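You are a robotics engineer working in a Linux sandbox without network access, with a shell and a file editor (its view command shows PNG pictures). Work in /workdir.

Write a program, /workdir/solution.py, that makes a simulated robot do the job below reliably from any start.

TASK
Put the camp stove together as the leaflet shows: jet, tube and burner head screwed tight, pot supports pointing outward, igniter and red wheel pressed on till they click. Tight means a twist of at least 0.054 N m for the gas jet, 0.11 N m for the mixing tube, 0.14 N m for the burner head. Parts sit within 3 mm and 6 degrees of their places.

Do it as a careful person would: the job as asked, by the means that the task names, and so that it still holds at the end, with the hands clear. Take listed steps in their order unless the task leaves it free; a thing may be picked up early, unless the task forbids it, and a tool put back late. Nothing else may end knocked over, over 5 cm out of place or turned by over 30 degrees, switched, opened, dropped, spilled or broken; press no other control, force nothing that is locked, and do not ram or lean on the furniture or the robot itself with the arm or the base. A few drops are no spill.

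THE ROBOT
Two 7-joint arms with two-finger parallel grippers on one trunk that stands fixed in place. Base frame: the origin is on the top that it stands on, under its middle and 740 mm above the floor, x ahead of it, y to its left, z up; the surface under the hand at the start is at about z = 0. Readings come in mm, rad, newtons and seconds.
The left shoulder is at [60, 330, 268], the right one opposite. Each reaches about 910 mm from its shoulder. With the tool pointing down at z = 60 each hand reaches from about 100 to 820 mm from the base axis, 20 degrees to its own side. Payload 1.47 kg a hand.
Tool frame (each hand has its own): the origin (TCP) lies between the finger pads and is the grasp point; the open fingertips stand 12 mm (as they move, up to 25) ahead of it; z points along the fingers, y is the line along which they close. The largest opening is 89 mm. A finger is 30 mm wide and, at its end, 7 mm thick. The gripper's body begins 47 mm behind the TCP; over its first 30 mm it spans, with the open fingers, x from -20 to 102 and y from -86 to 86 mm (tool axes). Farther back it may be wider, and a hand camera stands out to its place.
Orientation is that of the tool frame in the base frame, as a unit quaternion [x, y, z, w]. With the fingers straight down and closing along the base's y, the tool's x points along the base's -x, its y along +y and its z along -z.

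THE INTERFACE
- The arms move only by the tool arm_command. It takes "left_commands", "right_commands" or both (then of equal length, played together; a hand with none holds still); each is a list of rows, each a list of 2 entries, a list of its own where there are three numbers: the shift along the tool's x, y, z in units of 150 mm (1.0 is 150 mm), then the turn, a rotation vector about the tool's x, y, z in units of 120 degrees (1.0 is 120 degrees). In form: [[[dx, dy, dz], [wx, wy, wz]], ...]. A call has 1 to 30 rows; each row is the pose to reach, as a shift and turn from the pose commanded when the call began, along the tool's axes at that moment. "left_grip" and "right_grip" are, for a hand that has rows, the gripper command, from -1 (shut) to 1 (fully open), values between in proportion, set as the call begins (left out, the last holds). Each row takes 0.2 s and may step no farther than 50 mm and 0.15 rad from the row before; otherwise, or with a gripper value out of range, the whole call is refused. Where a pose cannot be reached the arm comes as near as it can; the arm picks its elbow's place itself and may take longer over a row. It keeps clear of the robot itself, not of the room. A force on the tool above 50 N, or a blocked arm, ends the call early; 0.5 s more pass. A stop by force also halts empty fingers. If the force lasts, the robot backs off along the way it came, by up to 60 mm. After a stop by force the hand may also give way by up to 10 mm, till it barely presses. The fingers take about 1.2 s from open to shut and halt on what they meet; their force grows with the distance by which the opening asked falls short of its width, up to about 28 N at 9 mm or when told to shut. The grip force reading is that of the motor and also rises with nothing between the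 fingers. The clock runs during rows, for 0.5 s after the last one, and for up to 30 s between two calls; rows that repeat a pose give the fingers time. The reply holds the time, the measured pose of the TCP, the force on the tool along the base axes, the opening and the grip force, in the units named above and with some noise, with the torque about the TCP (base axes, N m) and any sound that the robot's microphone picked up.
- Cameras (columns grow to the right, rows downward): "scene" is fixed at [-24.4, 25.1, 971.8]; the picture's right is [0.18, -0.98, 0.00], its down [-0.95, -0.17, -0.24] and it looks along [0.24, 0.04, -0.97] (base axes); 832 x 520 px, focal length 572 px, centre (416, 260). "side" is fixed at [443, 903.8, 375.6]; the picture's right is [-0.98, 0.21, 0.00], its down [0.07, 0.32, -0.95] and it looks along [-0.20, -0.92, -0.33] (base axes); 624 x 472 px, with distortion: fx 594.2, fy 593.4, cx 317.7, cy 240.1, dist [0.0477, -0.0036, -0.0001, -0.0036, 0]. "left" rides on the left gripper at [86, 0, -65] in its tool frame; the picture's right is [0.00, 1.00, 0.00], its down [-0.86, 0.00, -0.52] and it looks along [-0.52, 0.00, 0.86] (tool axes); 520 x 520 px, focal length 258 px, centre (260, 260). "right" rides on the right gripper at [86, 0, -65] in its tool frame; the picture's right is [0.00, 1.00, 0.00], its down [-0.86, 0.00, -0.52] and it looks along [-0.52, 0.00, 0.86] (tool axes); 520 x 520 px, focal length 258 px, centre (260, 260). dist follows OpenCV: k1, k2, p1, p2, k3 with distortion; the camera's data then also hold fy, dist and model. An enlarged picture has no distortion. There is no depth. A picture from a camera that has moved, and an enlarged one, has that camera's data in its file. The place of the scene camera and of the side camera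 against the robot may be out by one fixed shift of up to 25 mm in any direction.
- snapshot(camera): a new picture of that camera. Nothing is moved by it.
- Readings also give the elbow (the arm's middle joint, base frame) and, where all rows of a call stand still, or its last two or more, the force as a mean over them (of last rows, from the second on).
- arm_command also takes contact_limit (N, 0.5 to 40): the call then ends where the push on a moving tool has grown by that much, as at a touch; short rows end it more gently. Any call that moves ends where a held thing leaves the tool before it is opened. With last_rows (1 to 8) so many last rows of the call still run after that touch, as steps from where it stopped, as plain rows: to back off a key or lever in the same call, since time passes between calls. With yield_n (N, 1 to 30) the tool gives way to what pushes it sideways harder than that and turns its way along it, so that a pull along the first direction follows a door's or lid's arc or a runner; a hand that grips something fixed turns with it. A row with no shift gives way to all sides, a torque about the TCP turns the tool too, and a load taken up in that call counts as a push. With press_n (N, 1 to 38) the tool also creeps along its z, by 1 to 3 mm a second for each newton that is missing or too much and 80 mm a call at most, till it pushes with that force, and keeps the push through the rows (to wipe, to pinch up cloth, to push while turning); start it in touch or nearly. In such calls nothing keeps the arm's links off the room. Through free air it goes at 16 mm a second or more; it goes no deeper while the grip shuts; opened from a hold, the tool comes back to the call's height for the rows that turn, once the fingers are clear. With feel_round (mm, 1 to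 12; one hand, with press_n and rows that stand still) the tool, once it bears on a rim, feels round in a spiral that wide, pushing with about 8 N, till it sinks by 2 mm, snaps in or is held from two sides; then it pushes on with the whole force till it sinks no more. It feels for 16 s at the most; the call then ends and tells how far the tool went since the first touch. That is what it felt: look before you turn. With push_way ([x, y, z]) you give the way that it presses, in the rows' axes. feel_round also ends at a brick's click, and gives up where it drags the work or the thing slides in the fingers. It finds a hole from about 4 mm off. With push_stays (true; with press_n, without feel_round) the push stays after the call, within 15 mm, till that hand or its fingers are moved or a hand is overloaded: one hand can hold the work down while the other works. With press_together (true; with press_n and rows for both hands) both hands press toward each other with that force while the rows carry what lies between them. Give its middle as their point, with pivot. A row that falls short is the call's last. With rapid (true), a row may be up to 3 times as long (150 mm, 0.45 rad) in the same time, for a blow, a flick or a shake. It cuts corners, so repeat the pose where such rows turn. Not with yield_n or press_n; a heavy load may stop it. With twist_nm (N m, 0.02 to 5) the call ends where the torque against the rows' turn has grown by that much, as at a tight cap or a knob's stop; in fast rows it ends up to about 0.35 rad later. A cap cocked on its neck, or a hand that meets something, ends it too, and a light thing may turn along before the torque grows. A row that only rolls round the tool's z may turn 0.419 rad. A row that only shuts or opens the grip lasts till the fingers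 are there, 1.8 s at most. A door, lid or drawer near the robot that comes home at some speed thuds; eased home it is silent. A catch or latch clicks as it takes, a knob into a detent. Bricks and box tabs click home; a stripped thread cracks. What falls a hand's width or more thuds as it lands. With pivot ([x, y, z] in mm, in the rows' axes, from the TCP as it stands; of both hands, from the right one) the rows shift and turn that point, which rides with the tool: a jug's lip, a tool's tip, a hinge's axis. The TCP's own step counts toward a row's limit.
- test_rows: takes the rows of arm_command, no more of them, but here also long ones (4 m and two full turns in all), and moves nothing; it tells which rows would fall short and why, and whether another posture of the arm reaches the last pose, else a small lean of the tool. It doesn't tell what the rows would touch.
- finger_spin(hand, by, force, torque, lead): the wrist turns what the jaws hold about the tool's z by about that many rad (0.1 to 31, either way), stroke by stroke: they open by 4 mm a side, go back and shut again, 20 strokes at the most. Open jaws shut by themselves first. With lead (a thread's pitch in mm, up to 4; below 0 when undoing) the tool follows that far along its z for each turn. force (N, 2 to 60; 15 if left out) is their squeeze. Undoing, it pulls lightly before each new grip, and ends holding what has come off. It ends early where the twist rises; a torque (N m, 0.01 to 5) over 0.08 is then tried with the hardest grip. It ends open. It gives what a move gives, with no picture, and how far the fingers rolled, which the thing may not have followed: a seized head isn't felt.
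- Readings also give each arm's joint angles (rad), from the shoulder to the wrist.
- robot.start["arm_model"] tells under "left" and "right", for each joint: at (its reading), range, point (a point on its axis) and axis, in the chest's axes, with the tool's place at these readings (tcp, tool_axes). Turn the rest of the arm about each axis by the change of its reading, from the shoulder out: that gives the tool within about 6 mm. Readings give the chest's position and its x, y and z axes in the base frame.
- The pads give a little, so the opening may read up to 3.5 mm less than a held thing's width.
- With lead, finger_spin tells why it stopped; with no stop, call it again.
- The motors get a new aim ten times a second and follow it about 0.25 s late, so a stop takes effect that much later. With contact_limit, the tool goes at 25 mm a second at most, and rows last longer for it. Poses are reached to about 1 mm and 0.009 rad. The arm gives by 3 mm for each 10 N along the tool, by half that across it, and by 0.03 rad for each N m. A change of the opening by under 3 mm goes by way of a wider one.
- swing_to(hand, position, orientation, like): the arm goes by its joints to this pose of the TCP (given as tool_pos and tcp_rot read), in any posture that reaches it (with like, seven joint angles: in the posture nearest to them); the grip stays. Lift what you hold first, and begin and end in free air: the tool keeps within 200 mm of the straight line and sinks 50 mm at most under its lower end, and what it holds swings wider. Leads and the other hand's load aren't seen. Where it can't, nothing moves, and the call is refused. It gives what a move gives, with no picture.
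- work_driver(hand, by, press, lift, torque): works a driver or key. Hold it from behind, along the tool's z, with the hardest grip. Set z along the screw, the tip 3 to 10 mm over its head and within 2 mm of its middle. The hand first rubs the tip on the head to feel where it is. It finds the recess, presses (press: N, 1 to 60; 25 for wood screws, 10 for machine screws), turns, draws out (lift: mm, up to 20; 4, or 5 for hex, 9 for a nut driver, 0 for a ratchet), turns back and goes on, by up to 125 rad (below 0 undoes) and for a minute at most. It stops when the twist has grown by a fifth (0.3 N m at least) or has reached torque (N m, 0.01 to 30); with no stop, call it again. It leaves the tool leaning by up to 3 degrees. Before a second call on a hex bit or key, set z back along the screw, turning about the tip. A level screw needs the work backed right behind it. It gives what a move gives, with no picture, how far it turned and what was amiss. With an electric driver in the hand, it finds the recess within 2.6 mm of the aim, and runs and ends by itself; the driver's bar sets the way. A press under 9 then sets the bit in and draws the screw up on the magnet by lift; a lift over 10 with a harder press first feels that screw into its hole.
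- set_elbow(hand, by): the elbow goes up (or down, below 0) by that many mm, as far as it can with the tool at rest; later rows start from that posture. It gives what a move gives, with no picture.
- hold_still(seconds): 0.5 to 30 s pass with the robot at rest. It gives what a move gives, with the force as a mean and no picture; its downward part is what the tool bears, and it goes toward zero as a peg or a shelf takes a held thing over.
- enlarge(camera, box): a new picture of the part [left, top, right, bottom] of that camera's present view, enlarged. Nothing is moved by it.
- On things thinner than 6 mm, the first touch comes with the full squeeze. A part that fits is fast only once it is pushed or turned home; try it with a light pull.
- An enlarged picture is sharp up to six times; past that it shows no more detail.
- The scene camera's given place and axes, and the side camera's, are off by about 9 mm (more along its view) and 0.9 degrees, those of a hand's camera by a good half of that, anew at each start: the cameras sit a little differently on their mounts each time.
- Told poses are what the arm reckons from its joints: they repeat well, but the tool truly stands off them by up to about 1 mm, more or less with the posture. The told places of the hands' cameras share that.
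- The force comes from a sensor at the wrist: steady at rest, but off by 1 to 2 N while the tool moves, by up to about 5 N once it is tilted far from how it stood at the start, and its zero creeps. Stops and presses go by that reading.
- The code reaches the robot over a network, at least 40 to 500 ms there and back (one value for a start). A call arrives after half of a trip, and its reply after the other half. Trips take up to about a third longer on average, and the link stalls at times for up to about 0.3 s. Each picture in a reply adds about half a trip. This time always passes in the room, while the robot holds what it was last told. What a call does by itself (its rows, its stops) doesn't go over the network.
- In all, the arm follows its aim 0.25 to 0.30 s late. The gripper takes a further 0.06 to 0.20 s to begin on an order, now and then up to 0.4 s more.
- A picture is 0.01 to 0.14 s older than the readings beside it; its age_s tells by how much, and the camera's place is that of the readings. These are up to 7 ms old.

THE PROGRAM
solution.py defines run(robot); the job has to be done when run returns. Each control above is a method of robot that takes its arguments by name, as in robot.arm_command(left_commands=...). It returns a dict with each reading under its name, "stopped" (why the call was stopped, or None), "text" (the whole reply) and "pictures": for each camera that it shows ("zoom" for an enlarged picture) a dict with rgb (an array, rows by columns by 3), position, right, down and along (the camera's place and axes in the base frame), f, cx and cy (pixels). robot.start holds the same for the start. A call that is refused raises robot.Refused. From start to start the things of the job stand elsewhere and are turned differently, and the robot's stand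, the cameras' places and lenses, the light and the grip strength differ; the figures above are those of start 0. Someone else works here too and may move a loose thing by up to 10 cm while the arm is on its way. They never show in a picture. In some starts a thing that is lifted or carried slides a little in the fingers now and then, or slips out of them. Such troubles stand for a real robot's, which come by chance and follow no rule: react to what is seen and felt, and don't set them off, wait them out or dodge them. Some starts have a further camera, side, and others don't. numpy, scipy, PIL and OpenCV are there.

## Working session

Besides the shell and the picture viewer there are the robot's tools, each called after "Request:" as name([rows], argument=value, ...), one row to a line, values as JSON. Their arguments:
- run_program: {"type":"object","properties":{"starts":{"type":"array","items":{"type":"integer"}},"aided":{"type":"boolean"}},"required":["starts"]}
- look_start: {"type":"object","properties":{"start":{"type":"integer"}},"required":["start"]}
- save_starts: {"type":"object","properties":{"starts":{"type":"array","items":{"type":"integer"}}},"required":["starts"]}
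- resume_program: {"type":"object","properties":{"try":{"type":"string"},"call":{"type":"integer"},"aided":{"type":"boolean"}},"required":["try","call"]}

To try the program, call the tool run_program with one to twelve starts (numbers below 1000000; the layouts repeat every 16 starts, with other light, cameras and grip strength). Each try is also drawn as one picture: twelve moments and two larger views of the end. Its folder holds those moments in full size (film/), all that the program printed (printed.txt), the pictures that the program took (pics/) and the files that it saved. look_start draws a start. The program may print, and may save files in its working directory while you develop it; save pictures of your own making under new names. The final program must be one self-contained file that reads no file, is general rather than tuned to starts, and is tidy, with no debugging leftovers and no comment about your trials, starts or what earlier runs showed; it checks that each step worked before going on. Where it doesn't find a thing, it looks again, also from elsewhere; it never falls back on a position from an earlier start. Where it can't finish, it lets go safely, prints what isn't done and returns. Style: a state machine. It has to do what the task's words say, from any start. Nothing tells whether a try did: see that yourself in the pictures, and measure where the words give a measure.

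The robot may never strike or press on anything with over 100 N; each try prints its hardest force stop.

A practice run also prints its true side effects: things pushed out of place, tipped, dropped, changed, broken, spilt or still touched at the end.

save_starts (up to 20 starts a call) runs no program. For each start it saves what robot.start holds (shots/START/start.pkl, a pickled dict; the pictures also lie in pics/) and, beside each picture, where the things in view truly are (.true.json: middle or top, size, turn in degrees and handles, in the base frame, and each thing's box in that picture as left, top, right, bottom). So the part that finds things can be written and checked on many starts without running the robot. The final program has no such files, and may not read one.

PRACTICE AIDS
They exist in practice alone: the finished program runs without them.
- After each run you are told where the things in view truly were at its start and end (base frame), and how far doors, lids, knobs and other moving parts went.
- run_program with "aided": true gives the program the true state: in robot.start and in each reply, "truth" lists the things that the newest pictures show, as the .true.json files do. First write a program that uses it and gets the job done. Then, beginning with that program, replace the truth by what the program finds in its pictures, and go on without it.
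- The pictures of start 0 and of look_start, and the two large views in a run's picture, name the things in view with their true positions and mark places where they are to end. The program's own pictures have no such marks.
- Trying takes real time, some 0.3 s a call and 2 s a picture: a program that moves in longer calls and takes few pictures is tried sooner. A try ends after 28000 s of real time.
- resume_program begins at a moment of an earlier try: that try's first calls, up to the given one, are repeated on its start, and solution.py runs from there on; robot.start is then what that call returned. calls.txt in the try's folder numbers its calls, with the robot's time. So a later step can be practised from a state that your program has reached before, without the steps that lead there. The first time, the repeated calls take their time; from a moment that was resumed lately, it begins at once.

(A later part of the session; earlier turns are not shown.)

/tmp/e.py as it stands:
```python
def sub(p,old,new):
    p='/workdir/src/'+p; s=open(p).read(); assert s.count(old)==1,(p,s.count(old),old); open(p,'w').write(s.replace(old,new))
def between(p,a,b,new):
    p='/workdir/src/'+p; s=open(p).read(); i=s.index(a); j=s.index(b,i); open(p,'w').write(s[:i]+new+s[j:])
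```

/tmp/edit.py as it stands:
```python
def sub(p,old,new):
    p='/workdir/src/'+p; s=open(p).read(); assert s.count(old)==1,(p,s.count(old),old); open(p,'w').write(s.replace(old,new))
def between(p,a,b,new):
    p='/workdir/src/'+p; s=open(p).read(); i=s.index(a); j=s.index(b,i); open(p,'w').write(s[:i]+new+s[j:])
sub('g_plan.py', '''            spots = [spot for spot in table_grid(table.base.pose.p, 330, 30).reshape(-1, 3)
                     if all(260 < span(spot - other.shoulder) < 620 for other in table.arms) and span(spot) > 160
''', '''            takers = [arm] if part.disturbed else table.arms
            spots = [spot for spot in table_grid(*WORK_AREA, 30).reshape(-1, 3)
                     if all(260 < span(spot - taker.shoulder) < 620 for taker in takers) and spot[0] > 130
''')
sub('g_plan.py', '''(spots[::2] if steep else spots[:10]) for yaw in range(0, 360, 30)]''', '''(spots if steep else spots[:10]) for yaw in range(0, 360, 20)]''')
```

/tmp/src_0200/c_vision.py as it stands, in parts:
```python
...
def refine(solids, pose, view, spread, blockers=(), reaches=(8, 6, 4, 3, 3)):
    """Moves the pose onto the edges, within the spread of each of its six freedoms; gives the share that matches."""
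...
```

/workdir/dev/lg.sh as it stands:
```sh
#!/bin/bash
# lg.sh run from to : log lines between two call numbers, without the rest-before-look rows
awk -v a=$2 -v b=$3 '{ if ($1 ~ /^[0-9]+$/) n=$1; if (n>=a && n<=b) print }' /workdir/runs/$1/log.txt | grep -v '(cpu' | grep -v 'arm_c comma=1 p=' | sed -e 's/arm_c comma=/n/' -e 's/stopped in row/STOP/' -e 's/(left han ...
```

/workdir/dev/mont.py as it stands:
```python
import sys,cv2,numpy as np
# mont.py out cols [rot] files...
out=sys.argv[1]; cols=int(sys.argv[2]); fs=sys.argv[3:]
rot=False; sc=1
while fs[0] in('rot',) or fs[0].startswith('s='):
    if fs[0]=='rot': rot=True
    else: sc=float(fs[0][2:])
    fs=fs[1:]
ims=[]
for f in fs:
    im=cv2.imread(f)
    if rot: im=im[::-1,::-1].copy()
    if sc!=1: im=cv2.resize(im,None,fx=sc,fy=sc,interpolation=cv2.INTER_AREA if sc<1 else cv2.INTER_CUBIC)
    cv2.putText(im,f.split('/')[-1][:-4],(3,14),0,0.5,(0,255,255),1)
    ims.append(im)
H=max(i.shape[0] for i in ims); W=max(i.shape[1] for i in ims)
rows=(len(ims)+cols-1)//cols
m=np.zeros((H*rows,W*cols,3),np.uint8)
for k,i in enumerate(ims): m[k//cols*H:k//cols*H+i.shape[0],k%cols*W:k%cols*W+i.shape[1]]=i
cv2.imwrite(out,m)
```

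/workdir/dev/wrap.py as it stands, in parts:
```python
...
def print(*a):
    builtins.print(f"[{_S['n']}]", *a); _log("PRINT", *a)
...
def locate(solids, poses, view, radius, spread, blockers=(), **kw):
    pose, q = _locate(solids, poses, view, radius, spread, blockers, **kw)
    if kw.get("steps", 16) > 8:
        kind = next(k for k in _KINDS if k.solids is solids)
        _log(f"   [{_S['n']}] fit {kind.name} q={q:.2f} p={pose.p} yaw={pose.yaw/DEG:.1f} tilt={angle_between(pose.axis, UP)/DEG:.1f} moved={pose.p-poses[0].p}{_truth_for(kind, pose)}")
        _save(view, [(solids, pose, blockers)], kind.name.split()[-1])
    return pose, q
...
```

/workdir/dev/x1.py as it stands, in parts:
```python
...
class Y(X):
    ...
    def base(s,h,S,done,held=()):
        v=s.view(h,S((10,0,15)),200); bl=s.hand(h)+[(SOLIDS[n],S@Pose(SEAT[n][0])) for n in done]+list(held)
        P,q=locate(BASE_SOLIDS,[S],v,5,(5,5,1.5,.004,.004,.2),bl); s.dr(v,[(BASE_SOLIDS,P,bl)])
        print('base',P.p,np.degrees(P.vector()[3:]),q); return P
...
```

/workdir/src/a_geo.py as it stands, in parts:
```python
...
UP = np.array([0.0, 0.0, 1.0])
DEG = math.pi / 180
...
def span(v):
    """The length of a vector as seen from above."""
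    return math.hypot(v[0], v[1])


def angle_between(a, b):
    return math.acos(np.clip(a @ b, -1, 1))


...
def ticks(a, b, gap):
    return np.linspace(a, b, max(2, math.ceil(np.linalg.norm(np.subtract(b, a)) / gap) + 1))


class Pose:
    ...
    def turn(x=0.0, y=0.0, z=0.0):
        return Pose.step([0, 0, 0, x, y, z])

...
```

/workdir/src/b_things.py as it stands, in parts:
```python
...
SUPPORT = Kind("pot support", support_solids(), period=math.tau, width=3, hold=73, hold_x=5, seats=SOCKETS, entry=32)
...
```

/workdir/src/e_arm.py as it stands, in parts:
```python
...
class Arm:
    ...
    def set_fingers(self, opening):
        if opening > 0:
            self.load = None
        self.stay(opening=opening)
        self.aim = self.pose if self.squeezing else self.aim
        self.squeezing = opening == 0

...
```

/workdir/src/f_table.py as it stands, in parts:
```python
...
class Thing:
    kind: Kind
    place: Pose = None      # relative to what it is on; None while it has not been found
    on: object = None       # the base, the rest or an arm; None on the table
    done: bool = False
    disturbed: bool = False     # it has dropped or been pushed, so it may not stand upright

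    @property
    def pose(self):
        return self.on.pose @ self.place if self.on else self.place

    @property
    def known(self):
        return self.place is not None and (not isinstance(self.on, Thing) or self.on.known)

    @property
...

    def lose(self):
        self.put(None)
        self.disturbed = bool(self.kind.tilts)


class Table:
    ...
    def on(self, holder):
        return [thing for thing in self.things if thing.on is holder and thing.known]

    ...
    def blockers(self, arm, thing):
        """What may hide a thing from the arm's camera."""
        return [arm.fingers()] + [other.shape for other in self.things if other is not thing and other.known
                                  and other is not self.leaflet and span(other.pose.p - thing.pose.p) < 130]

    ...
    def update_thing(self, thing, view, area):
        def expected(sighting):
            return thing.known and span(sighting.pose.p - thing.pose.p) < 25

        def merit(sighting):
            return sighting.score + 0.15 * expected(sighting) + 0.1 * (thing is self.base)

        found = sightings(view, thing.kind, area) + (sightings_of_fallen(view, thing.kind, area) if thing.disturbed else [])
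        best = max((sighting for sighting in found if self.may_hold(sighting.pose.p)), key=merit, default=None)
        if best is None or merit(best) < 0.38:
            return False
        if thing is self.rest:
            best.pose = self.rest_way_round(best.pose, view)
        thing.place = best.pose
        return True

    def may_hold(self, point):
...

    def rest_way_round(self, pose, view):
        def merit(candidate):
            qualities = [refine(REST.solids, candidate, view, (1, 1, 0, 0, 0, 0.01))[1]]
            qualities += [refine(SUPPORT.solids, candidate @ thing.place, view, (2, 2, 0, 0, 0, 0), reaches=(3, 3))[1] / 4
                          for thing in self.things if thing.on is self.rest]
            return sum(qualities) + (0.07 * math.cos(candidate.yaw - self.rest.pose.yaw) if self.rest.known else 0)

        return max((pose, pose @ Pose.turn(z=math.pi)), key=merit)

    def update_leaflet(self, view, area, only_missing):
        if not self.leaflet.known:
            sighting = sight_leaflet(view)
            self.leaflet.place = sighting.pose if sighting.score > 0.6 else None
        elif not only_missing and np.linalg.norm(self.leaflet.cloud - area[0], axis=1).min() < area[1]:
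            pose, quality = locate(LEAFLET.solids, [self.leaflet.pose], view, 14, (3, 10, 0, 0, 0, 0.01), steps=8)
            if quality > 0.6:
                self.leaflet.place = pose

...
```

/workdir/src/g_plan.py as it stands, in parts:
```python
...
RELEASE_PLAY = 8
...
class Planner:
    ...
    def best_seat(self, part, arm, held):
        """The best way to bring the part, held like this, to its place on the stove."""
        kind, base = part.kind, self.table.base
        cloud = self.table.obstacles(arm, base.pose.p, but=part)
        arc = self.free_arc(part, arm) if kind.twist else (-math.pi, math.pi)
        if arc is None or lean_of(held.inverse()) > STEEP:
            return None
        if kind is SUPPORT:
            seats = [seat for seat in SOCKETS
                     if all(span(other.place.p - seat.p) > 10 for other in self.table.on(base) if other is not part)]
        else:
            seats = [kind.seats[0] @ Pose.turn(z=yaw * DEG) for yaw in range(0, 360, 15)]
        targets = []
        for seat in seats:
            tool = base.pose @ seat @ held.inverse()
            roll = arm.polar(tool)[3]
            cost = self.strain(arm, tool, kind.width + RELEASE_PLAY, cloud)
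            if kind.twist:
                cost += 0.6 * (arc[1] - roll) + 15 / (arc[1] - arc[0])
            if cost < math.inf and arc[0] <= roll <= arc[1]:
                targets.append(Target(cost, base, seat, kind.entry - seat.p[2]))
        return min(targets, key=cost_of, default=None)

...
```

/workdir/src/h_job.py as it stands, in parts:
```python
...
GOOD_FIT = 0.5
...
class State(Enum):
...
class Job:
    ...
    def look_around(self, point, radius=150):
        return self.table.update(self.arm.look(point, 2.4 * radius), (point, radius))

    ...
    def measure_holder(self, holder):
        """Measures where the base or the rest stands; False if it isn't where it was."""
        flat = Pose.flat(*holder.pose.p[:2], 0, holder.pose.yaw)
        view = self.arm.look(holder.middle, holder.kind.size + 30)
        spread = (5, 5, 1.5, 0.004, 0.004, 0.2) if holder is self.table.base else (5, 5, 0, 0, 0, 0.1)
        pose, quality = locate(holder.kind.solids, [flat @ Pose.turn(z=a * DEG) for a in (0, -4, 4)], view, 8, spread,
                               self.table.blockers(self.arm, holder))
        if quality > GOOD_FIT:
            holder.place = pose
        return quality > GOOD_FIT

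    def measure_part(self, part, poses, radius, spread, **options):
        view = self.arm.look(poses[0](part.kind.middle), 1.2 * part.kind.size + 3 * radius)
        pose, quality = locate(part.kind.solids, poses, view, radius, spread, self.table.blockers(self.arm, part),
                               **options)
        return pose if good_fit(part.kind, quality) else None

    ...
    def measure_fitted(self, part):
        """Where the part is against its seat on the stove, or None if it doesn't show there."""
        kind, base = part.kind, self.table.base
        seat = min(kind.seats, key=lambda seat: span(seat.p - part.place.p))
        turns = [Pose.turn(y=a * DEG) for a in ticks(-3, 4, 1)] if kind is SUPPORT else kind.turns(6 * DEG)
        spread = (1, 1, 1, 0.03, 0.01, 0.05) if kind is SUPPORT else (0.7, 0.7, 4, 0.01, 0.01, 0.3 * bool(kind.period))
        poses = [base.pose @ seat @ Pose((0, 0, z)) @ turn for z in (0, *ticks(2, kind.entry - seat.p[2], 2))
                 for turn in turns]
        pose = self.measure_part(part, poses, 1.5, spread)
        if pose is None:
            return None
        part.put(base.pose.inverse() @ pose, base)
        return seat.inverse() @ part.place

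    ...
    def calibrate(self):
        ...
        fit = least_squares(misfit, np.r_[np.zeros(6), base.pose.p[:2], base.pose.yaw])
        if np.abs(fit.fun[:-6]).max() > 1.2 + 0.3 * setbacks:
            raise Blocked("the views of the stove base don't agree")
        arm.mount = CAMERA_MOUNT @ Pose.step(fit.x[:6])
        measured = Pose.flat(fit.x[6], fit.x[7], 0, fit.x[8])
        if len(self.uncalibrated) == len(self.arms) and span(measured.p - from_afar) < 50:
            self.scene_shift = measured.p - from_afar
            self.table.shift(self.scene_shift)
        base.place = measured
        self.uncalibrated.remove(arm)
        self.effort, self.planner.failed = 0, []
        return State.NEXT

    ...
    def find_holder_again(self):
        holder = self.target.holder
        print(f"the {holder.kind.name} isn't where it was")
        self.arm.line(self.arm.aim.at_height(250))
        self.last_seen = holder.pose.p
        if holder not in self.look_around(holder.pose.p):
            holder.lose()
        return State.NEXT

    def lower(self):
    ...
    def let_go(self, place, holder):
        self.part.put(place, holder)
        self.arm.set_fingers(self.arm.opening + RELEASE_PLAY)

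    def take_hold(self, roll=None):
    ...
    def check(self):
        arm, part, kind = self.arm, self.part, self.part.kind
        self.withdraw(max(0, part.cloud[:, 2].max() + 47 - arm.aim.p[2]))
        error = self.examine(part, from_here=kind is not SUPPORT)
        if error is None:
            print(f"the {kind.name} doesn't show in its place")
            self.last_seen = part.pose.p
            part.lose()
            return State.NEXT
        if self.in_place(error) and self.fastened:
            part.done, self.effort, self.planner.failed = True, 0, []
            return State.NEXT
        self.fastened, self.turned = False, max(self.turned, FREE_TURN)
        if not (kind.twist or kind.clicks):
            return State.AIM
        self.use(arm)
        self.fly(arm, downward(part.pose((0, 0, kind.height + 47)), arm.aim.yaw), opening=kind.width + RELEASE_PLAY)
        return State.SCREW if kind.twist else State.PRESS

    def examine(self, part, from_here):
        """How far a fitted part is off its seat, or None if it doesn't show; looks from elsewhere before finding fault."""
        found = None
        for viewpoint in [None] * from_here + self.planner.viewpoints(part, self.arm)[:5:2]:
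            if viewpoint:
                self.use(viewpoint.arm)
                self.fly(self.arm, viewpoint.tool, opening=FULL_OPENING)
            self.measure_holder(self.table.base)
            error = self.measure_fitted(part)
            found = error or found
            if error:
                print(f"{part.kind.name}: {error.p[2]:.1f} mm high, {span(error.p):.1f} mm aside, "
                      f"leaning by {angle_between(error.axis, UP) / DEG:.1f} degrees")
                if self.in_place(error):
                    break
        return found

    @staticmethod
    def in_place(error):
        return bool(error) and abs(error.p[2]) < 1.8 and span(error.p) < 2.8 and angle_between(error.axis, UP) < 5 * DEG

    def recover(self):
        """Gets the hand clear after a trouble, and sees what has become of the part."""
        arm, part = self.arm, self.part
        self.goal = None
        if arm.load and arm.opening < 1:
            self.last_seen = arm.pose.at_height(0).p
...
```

```bash
cd /workdir; bash dev/lg.sh 023_start1002 96 116 200 | cut -c1-170; echo; bash dev/lg.sh 023_start1001 415 462 200 | cut -c1-170 | grep -v "slotted rest"; grep -h "fit stove base" runs/023_*/log.txt | sed 's/.*q=\([0-9.]*\).*/\1/' | sort | uniq -c | tr '\n' ' '
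```

```text
 96 t=141 l n5 conta=8 p=[210.6 300.3 44.9] yaw=-0 tilt=10.1 F=[-0.2 -0.4 -0.1] Tz=-0.010 w=42.7 j7=31 j3=-42 
 97 t=143 l n1 grip=-1.0 p=[211. 300.3 45.1] yaw=-0 tilt=10.0 F=[0. 0.1 0. ] Tz=0.000 w=28.7 j7=31 j3=-42 
 98 t=144 l n5 p=[210.6 300.6 75.1] yaw=-0 tilt=10.0 F=[0. -0.1 -0.9] Tz=-0.010 w=19.6 j7=31 j3=-37 
 [100] fit mixing tube q=0.26 p=[215.4 300.1 31.2] yaw=-0.0 tilt=0.5 moved=[3.4 -0.5 1.2] ERR=[-0.3 0. 28.7]
 [102] fit mixing tube q=0.59 p=[216.5 299.3 -0.4] yaw=0.0 tilt=6.3 moved=[4.6 -1.2 -16.3] ERR=[-2.5 -0.2 -3. ]
== CARRY mixing tube effort=5
 103 t=148 l n4 p=[210. 300.4 231.4] yaw=-0 tilt=10.2 F=[-0.2 0. -1. ] Tz=-0.010 w=19.6 j7=34 j3=-23 
 104 t=150 l swing p=[186.3 8.7 231.7] yaw=84 tilt=16.0 F=[0.2 -0.2 -0.6] Tz=-0.020 w=19.6 j7=139 j3=3 
 105 t=152 l n3 p=[187. 8.9 135.9] yaw=84 tilt=16.0 F=[0.2 0. -0.7] Tz=-0.010 w=19.6 j7=133 j3=4 
 [107] fit mixing tube q=0.47 p=[186. 9.3 57.9] yaw=84.2 tilt=1.1 moved=[-0.6 2.2 -2.5] ERR=[-0.5 -0.5 1.4]
 [109] fit mixing tube q=0.95 p=[185.8 7.8 56.5] yaw=84.2 tilt=3.7 moved=[-0.9 0.9 9.7] ERR=[-0.5 -0.4 -0.1]
 [111] fit stove base q=0.87 p=[186.5 7.7 0.2] yaw=84.2 tilt=0.1 moved=[0. 0.6 0.2] ERR=[0.1 -0.2 1.4]
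== LOWER mixing tube effort=6
 113 t=160 l n18 conta=4 p=[186.5 3.8 97.9] yaw=84 tilt=12.4 F=[-0.3 0.1 0.1] Tz=0.010 w=19.6 j7=136 j3=8 STOP 16 touch
 114 t=161 l n1 grip=-0.38 p=[186.5 3.8 97.9] yaw=84 tilt=12.4 F=[-0.2 -0.2 -0.2] Tz=0.000 w=27.6 j7=136 j3=8 
== SCREW mixing tube effort=7
 115 t=162 l n4 conta=8 p=[186.3 4.9 85. ] yaw=84 tilt=6.5 F=[1.4 0.5 -1.5] Tz=0.010 w=28.3 j7=143 j3=11 STOP 3 touch
PRINT screw: the fingers met something beside the mixing tube
== RECOVER mixing tube effort=8
 116 t=164 l n6 p=[186.3 5. 201.1] yaw=84 tilt=6.2 F=[0. -0.2 0. ] Tz=-0.010 w=27.6 j7=144 j3=11 
== CHECK mixing tube effort=9

 416 t=656 l n14 conta=5 p=[275.7 196.8 153.3] yaw=41 tilt=0.1 F=[0. -0.1 -1. ] Tz=0.000 w=2.9 j7=72 j3=3 
 [418] fit stove base q=0.90 p=[231.5 157.1 -0.2] yaw=-3.2 tilt=0.0 moved=[0.2 -0.2 -0.2] ERR=[-0.3 0.2 1.1]
 420 t=664 l n23 conta=4 p=[276.3 196.5 109.3] yaw=41 tilt=0.3 F=[0.4 0.6 0.3] Tz=0.010 w=2.9 j7=72 j3=3 STOP 23 touch
 421 t=666 l n1 grip=-0.75 p=[275.6 197.1 109.4] yaw=41 tilt=0.3 F=[-0.1 0.1 -0.7] Tz=0.010 w=10.8 j7=72 j3=3 
== CHECK pot support effort=7
 422 t=667 l n3 p=[275.7 197.1 149.5] yaw=41 tilt=0.3 F=[-0.1 0.2 -0.7] Tz=0.010 w=10.8 j7=71 j3=3 
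 423 t=669 l n7 grip=1.0 p=[272.4 193.4 150.6] yaw=88 tilt=0.1 F=[0. 0.3 -0.5] Tz=0.000 w=88.8 j7=111 j3=14 
 [425] fit stove base q=0.83 p=[231.5 157. -0.2] yaw=-3.1 tilt=0.1 moved=[0. -0.1 -0.2] ERR=[-0.2 0.2 1. ]
 [427] fit pot support q=0.49 p=[272.6 195. 11.8] yaw=41.6 tilt=2.8 moved=[0.2 1.2 0.1] ERR=[-0. -1.1 -0.5]
 428 t=674 l n5 grip=1.0 p=[273. 192.9 150.2] yaw=118 tilt=0.1 F=[-0.1 0.1 -0.8] Tz=0.010 w=88.8 j7=137 j3=20 
 [430] fit stove base q=0.83 p=[231.5 157. -0.2] yaw=-3.1 tilt=0.1 moved=[-0. -0.1 -0.2] ERR=[-0.3 0.1 1.1]
 [432] fit pot support q=0.49 p=[271.8 194.4 12.1] yaw=42.5 tilt=0.8 moved=[-0.6 0.7 0.3] ERR=[0.2 -0.4 -0.5]
 434 t=684 l swing p=[272.2 194. 179.9] yaw=-93 tilt=0.3 F=[0. 0. -0.5] Tz=0.010 w=88.8 j7=-59 j3=-1 
 435 t=685 l n1 grip=1.0 p=[272.4 193.5 149.8] yaw=-93 tilt=0.2 F=[-0.1 -0.2 -0.7] Tz=0.000 w=88.8 j7=-59 j3=-1 
 [437] fit stove base q=0.86 p=[231.1 157.3 -0. ] yaw=-3.2 tilt=0.1 moved=[-0.3 0.4 -0. ] ERR=[-0.6 0.5 1.2]
 [439] fit pot support q=0.73 p=[271.7 194.4 14.6] yaw=41.8 tilt=1.2 moved=[-0.4 0.4 2.7] ERR=[-0.1 -0.4 2.1]
PRINT pot support: 2.7 mm high, 0.6 mm aside, leaning by 1.2 degrees
== AIM pot support effort=8
 pick pot support left cost=9.4 p=[273.5 197.4 112.3] r=251 roll=-106 lean=1
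 440 t=691 l n7 grip=-0.48 p=[272.5 197.6 151.8] yaw=-138 tilt=1.2 F=[0.1 0.1 -0.5] Tz=0.000 w=22.8 j7=-98 j3=-11 
 [442] fit stove base q=0.88 p=[231.7 157.3 -0.1] yaw=-3.2 tilt=0.0 moved=[0.6 -0. -0.1] ERR=[-0. 0.5 1.2]
 [444] fit pot support q=0.60 p=[272.3 194.4 14.6] yaw=43.3 tilt=1.7 moved=[-0. 0. -0.] ERR=[-0.2 0.2 2.1]
 pick pot support left cost=8.6 p=[273. 198.5 112.3] r=250 roll=-105 lean=2
== GRASP pot support effort=9
 446 t=697 l n3 conta=8 p=[272.3 198.5 112.2] yaw=-137 tilt=1.7 F=[0.1 0. -0.8] Tz=0.000 w=22.8 j7=-97 j3=-11 
 447 t=698 l n2 p=[273.6 198.9 112. ] yaw=-137 tilt=1.7 F=[-0.1 0.2 -0.6] Tz=0.000 w=22.8 j7=-97 j3=-12 
 448 t=699 l n2 p=[273.3 197.9 112. ] yaw=-137 tilt=1.7 F=[-0.1 0. -0.7] Tz=0.010 w=22.8 j7=-97 j3=-11 
 449 t=701 l n1 grip=-1.0 p=[273.3 198. 111.9] yaw=-137 tilt=1.7 F=[0. 0.1 -0.6] Tz=0.000 w=2.9 j7=-97 j3=-11 
 450 t=703 l n6 p=[272.9 198. 142.7] yaw=-137 tilt=1.9 F=[0. 0. -1.2] Tz=0.000 w=2.9 j7=-97 j3=-11 
== CARRY pot support effort=10
 451 t=704 l n2 p=[272.7 198. 218.5] yaw=-137 tilt=1.7 F=[0.1 -0.1 -1.4] Tz=0.010 w=2.9 j7=-97 j3=-9 
 [454] fit stove base q=0.92 p=[231.4 157.1 -0.3] yaw=-3.2 tilt=0.0 moved=[-0.4 -0.2 -0.3] ERR=[-0.3 0.3 1. ]
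== LOWER pot support effort=11
 456 t=711 l n14 conta=5 p=[275.9 197.1 153. ] yaw=-138 tilt=0.2 F=[0. -0.1 -0.8] Tz=0.010 w=2.9 j7=-99 j3=-12 
 [458] fit stove base q=0.88 p=[231.3 157.2 0.2] yaw=-3.2 tilt=0.0 moved=[-0.1 0.1 0.2] ERR=[-0.4 0.4 1.4]
 460 t=719 l n23 conta=4 p=[275.7 197.4 111.9] yaw=-138 tilt=0.3 F=[0.1 0. 0.3] Tz=0.000 w=2.9 j7=-99 j3=-13 STOP 23 touch
 461 t=720 l n1 grip=-0.75 p=[275.6 197.4 111.8] yaw=-138 tilt=0.3 F=[0.1 -0.1 -0.6] Tz=0.000 w=10.8 j7=-99 j3=-13 
== CHECK pot support effort=12
 462 t=721 l n2 p=[276. 197.3 150.3] yaw=-138 tilt=0.2 F=[0. -0.1 -0.4] Tz=0.000 w=10.8 j7=-99 j3=-12 
      1 0.60       1 0.62       2 0.65       2 0.68       1 0.69       2 0.70       1 0.72       2 0.75       4 0.78       5 0.79      10 0.80       5 0.81       2 0.82       5 0.83       6 0.84      19 0.85      26 0.86      26 0.87      34 0.88      41 0.89      32 0.90      27 0.91      19 0.92       3 0.93       2 0.94       1 0.96 
```

```bash
cd /workdir; ls runs/023_start1001/ov_4[23]*support* runs/023_start1001/ov_570*; python dev/mont.py /tmp/m.png 4 s=0.7 runs/023_start1001/ov_427_support.jpg runs/023_start1001/ov_432_support.jpg runs/023_start1001/ov_439_support.jpg runs/023_start1001/ov_570_support.jpg
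```

```text
runs/023_start1001/ov_427_support.jpg
runs/023_start1001/ov_432_support.jpg
runs/023_start1001/ov_439_support.jpg
runs/023_start1001/ov_570_support.jpg
```

View /tmp/m.png

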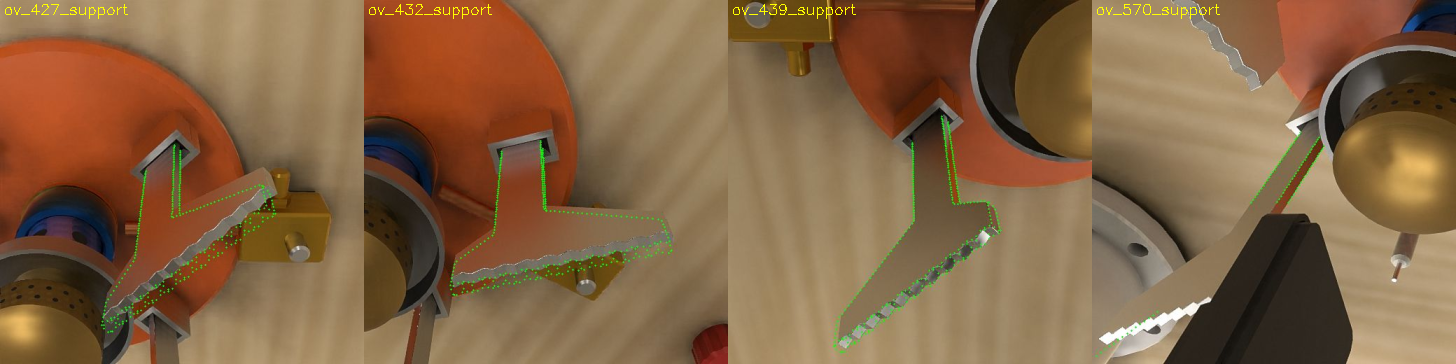

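```bash
cd /workdir; grep -H "left the fingers\|isn't where" runs/019_*/printed.txt runs/02[01]_*/printed.txt | awk -F: '!s[$1]++' | cut -c1-150; cat /tmp/e.py - > /tmp/edit.py <<'EOF'
sub('h_job.py', '''        self.arm.set_fingers(self.arm.opening + RELEASE_PLAY)
''', '''        self.arm.set_fingers(max(self.arm.opening, self.part.kind.width) + RELEASE_PLAY)
''')
between('h_job.py', '''        turns = [Pose.turn(y=a * DEG) for a in ticks(-3, 4, 1)]''', '''        pose = self.measure_part(part, poses, 1.5, spread)''', '''        if kind is SUPPORT:
            turns = [Pose.turn(x=a * DEG, y=b * DEG) for a in (0, -2, 2) for b in ticks(-3, 4, 1)]
            heights, spread = (0, 6, 10, 14, 18), (1, 1, 1, 0.03, 0.01, 0.05)
        else:
            turns = kind.turns(6 * DEG)
            heights, spread = ticks(0, kind.entry - seat.p[2], 2), (0.7, 0.7, 4, 0.01, 0.01, 0.3 * bool(kind.period))
        poses = [base.pose @ seat @ Pose((0, 0, z)) @ turn for z in heights for turn in turns]
''')
between('h_job.py', '''        pose, quality = locate(holder.kind.solids, [flat @''', '''        if quality > GOOD_FIT:
            holder.place''', '''        for turns in ((0, -4, 4), range(-24, 25, 4)):
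            pose, quality = locate(holder.kind.solids, [flat @ Pose.turn(z=a * DEG) for a in turns], view, 8, spread,
                                   self.table.blockers(self.arm, holder))
            if quality > 0.75:
                break
''')
between('h_job.py', '''            error = self.measure_fitted(part)
''', '''    @staticmethod
    def in_place''', '''            found = self.measure_fitted(part) or found
            if self.in_place(found):
                break
        return found

''')
sub('h_job.py', '''        if self.in_place(error) and self.fastened:
''', '''        print(f"{kind.name}: {error.p[2]:.1f} mm high, {span(error.p):.1f} mm aside, "
              f"leaning by {angle_between(error.axis, UP) / DEG:.1f} degrees")
        if self.in_place(error) and self.fastened:
''')
sub('h_job.py', '''        self.last_seen = holder.pose.p
        if holder not in self.look_around(holder.pose.p):
            holder.lose()
        return State.NEXT
''', '''        self.last_seen = holder.pose.p
        holder.lose()
        self.look_around(self.last_seen)
        return State.NEXT
''')
sub('f_table.py', '''    disturbed: bool = False     # it has dropped or been pushed, so it may not stand upright
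''', '''    disturbed: bool = False     # it has dropped or been pushed, so it may not stand upright
    last_yaw: float = None      # how it was turned when it went missing
''')
sub('f_table.py', '''    def lose(self):
''', '''    def lose(self):
        self.last_yaw = self.pose.yaw if self.known else self.last_yaw
''')
sub('f_table.py', '''        if thing is self.rest:
            best.pose = self.rest_way_round(best.pose, view)
        thing.place = best.pose
        return True
''', '''        if thing in (self.base, self.rest):
            best.pose = thing.pose if expected(best) and self.on(thing) and thing is self.base else self.way_round(thing, best.pose, view)
        thing.place = best.pose
        return True
''')
between('f_table.py', '''    def rest_way_round''', '''    def update_leaflet''', '''    def way_round(self, holder, pose, view):
        """Of the turns in which the base or the rest looks much the same, the one that fits best."""
        yaw = holder.pose.yaw if holder.known else holder.last_yaw

        def merit(candidate):
            parts = [(thing.kind.solids, candidate @ thing.place) for thing in self.things if thing.on is holder]
            qualities = [refine(holder.kind.solids, candidate, view, (1, 1, 0, 0, 0, 0.01))[1]]
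            qualities += [refine(*part, view, (2, 2, 0, 0, 0, 0), reaches=(3, 3))[1] / len(parts) for part in parts]
            return sum(qualities) + (0 if yaw is None else 0.1 * math.cos(candidate.yaw - yaw))

        if holder is self.base and yaw is None:
            return pose
        return max((pose @ Pose.turn(z=a * DEG) for a in range(0, 360, 90 if holder is self.base else 180)), key=merit)

''')
EOF
python /tmp/edit.py; ./build.sh dev; grep -n "base.lose\|update_thing(base" src/h_job.py
```

```text
runs/019_start102/printed.txt:[100] the mixing tube isn't where it was
runs/019_start103/printed.txt:[107] carry: the mixing tube has left the fingers
runs/019_start112/printed.txt:[203] carry: the wind guard has left the fingers
1982 solution.py
200:        if not self.table.update_thing(base, arm.look(base.pose.p, 400), (base.pose.p, 130)):
201:            base.lose()
```

```bash
cd /workdir; cat /tmp/e.py - > /tmp/edit.py <<'EOF'
between('f_table.py', '''        if thing in (self.base, self.rest):
''', '''        thing.place = best.pose
''', '''        if thing is self.base and thing.measured and expected(best):
            return True
        if thing is self.rest or thing.measured:
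            best.pose = self.way_round(thing, best.pose, view)
''')
sub('f_table.py', '''        if holder is self.base and yaw is None:
            return pose
''', '')
sub('f_table.py', '''    last_yaw: float = None ''', '''    measured: bool = False      # of the base: it has been seen from close by and from all sides
    last_yaw: float = None ''')
sub('h_job.py', '''        base.place = measured
''', '''        base.place, base.measured = measured, True
''')
EOF
python /tmp/edit.py; ./build.sh dev; sed -n '/def update_thing/,/def update_leaflet/p' src/f_table.py
```

```text
1983 solution.py
    def update_thing(self, thing, view, area):
        def expected(sighting):
            return thing.known and span(sighting.pose.p - thing.pose.p) < 25

        def merit(sighting):
            return sighting.score + 0.15 * expected(sighting) + 0.1 * (thing is self.base)

        found = sightings(view, thing.kind, area) + (sightings_of_fallen(view, thing.kind, area) if thing.disturbed else [])
        best = max((sighting for sighting in found if self.may_hold(sighting.pose.p)), key=merit, default=None)
        if best is None or merit(best) < 0.38:
            return False
        if thing is self.base and thing.measured and expected(best):
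            return True
        if thing is self.rest or thing.measured:
            best.pose = self.way_round(thing, best.pose, view)
        thing.place = best.pose
        return True

    def may_hold(self, point):
        """Whether a place is within an arm's reach and before the wall."""
        return (min(span(point - arm.shoulder) for arm in self.arms) < 780
                and (not self.leaflet.known or self.leaflet.pose.inverse()(point)[1] < 105))

    def way_round(self, holder, pose, view):
        """Of the turns in which the base or the rest looks much the same, the one that fits best."""
        yaw = holder.pose.yaw if holder.known else holder.last_yaw

        def merit(candidate):
            parts = [(thing.kind.solids, candidate @ thing.place) for thing in self.things if thing.on is holder]
            qualities = [refine(holder.kind.solids, candidate, view, (1, 1, 0, 0, 0, 0.01))[1]]
            qualities += [refine(*part, view, (2, 2, 0, 0, 0, 0), reaches=(3, 3))[1] / len(parts) for part in parts]
            return sum(qualities) + (0 if yaw is None else 0.1 * math.cos(candidate.yaw - yaw))

        return max((pose @ Pose.turn(z=a * DEG) for a in range(0, 360, 90 if holder is self.base else 180)), key=merit)

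    def update_leaflet(self, view, area, only_missing):
```

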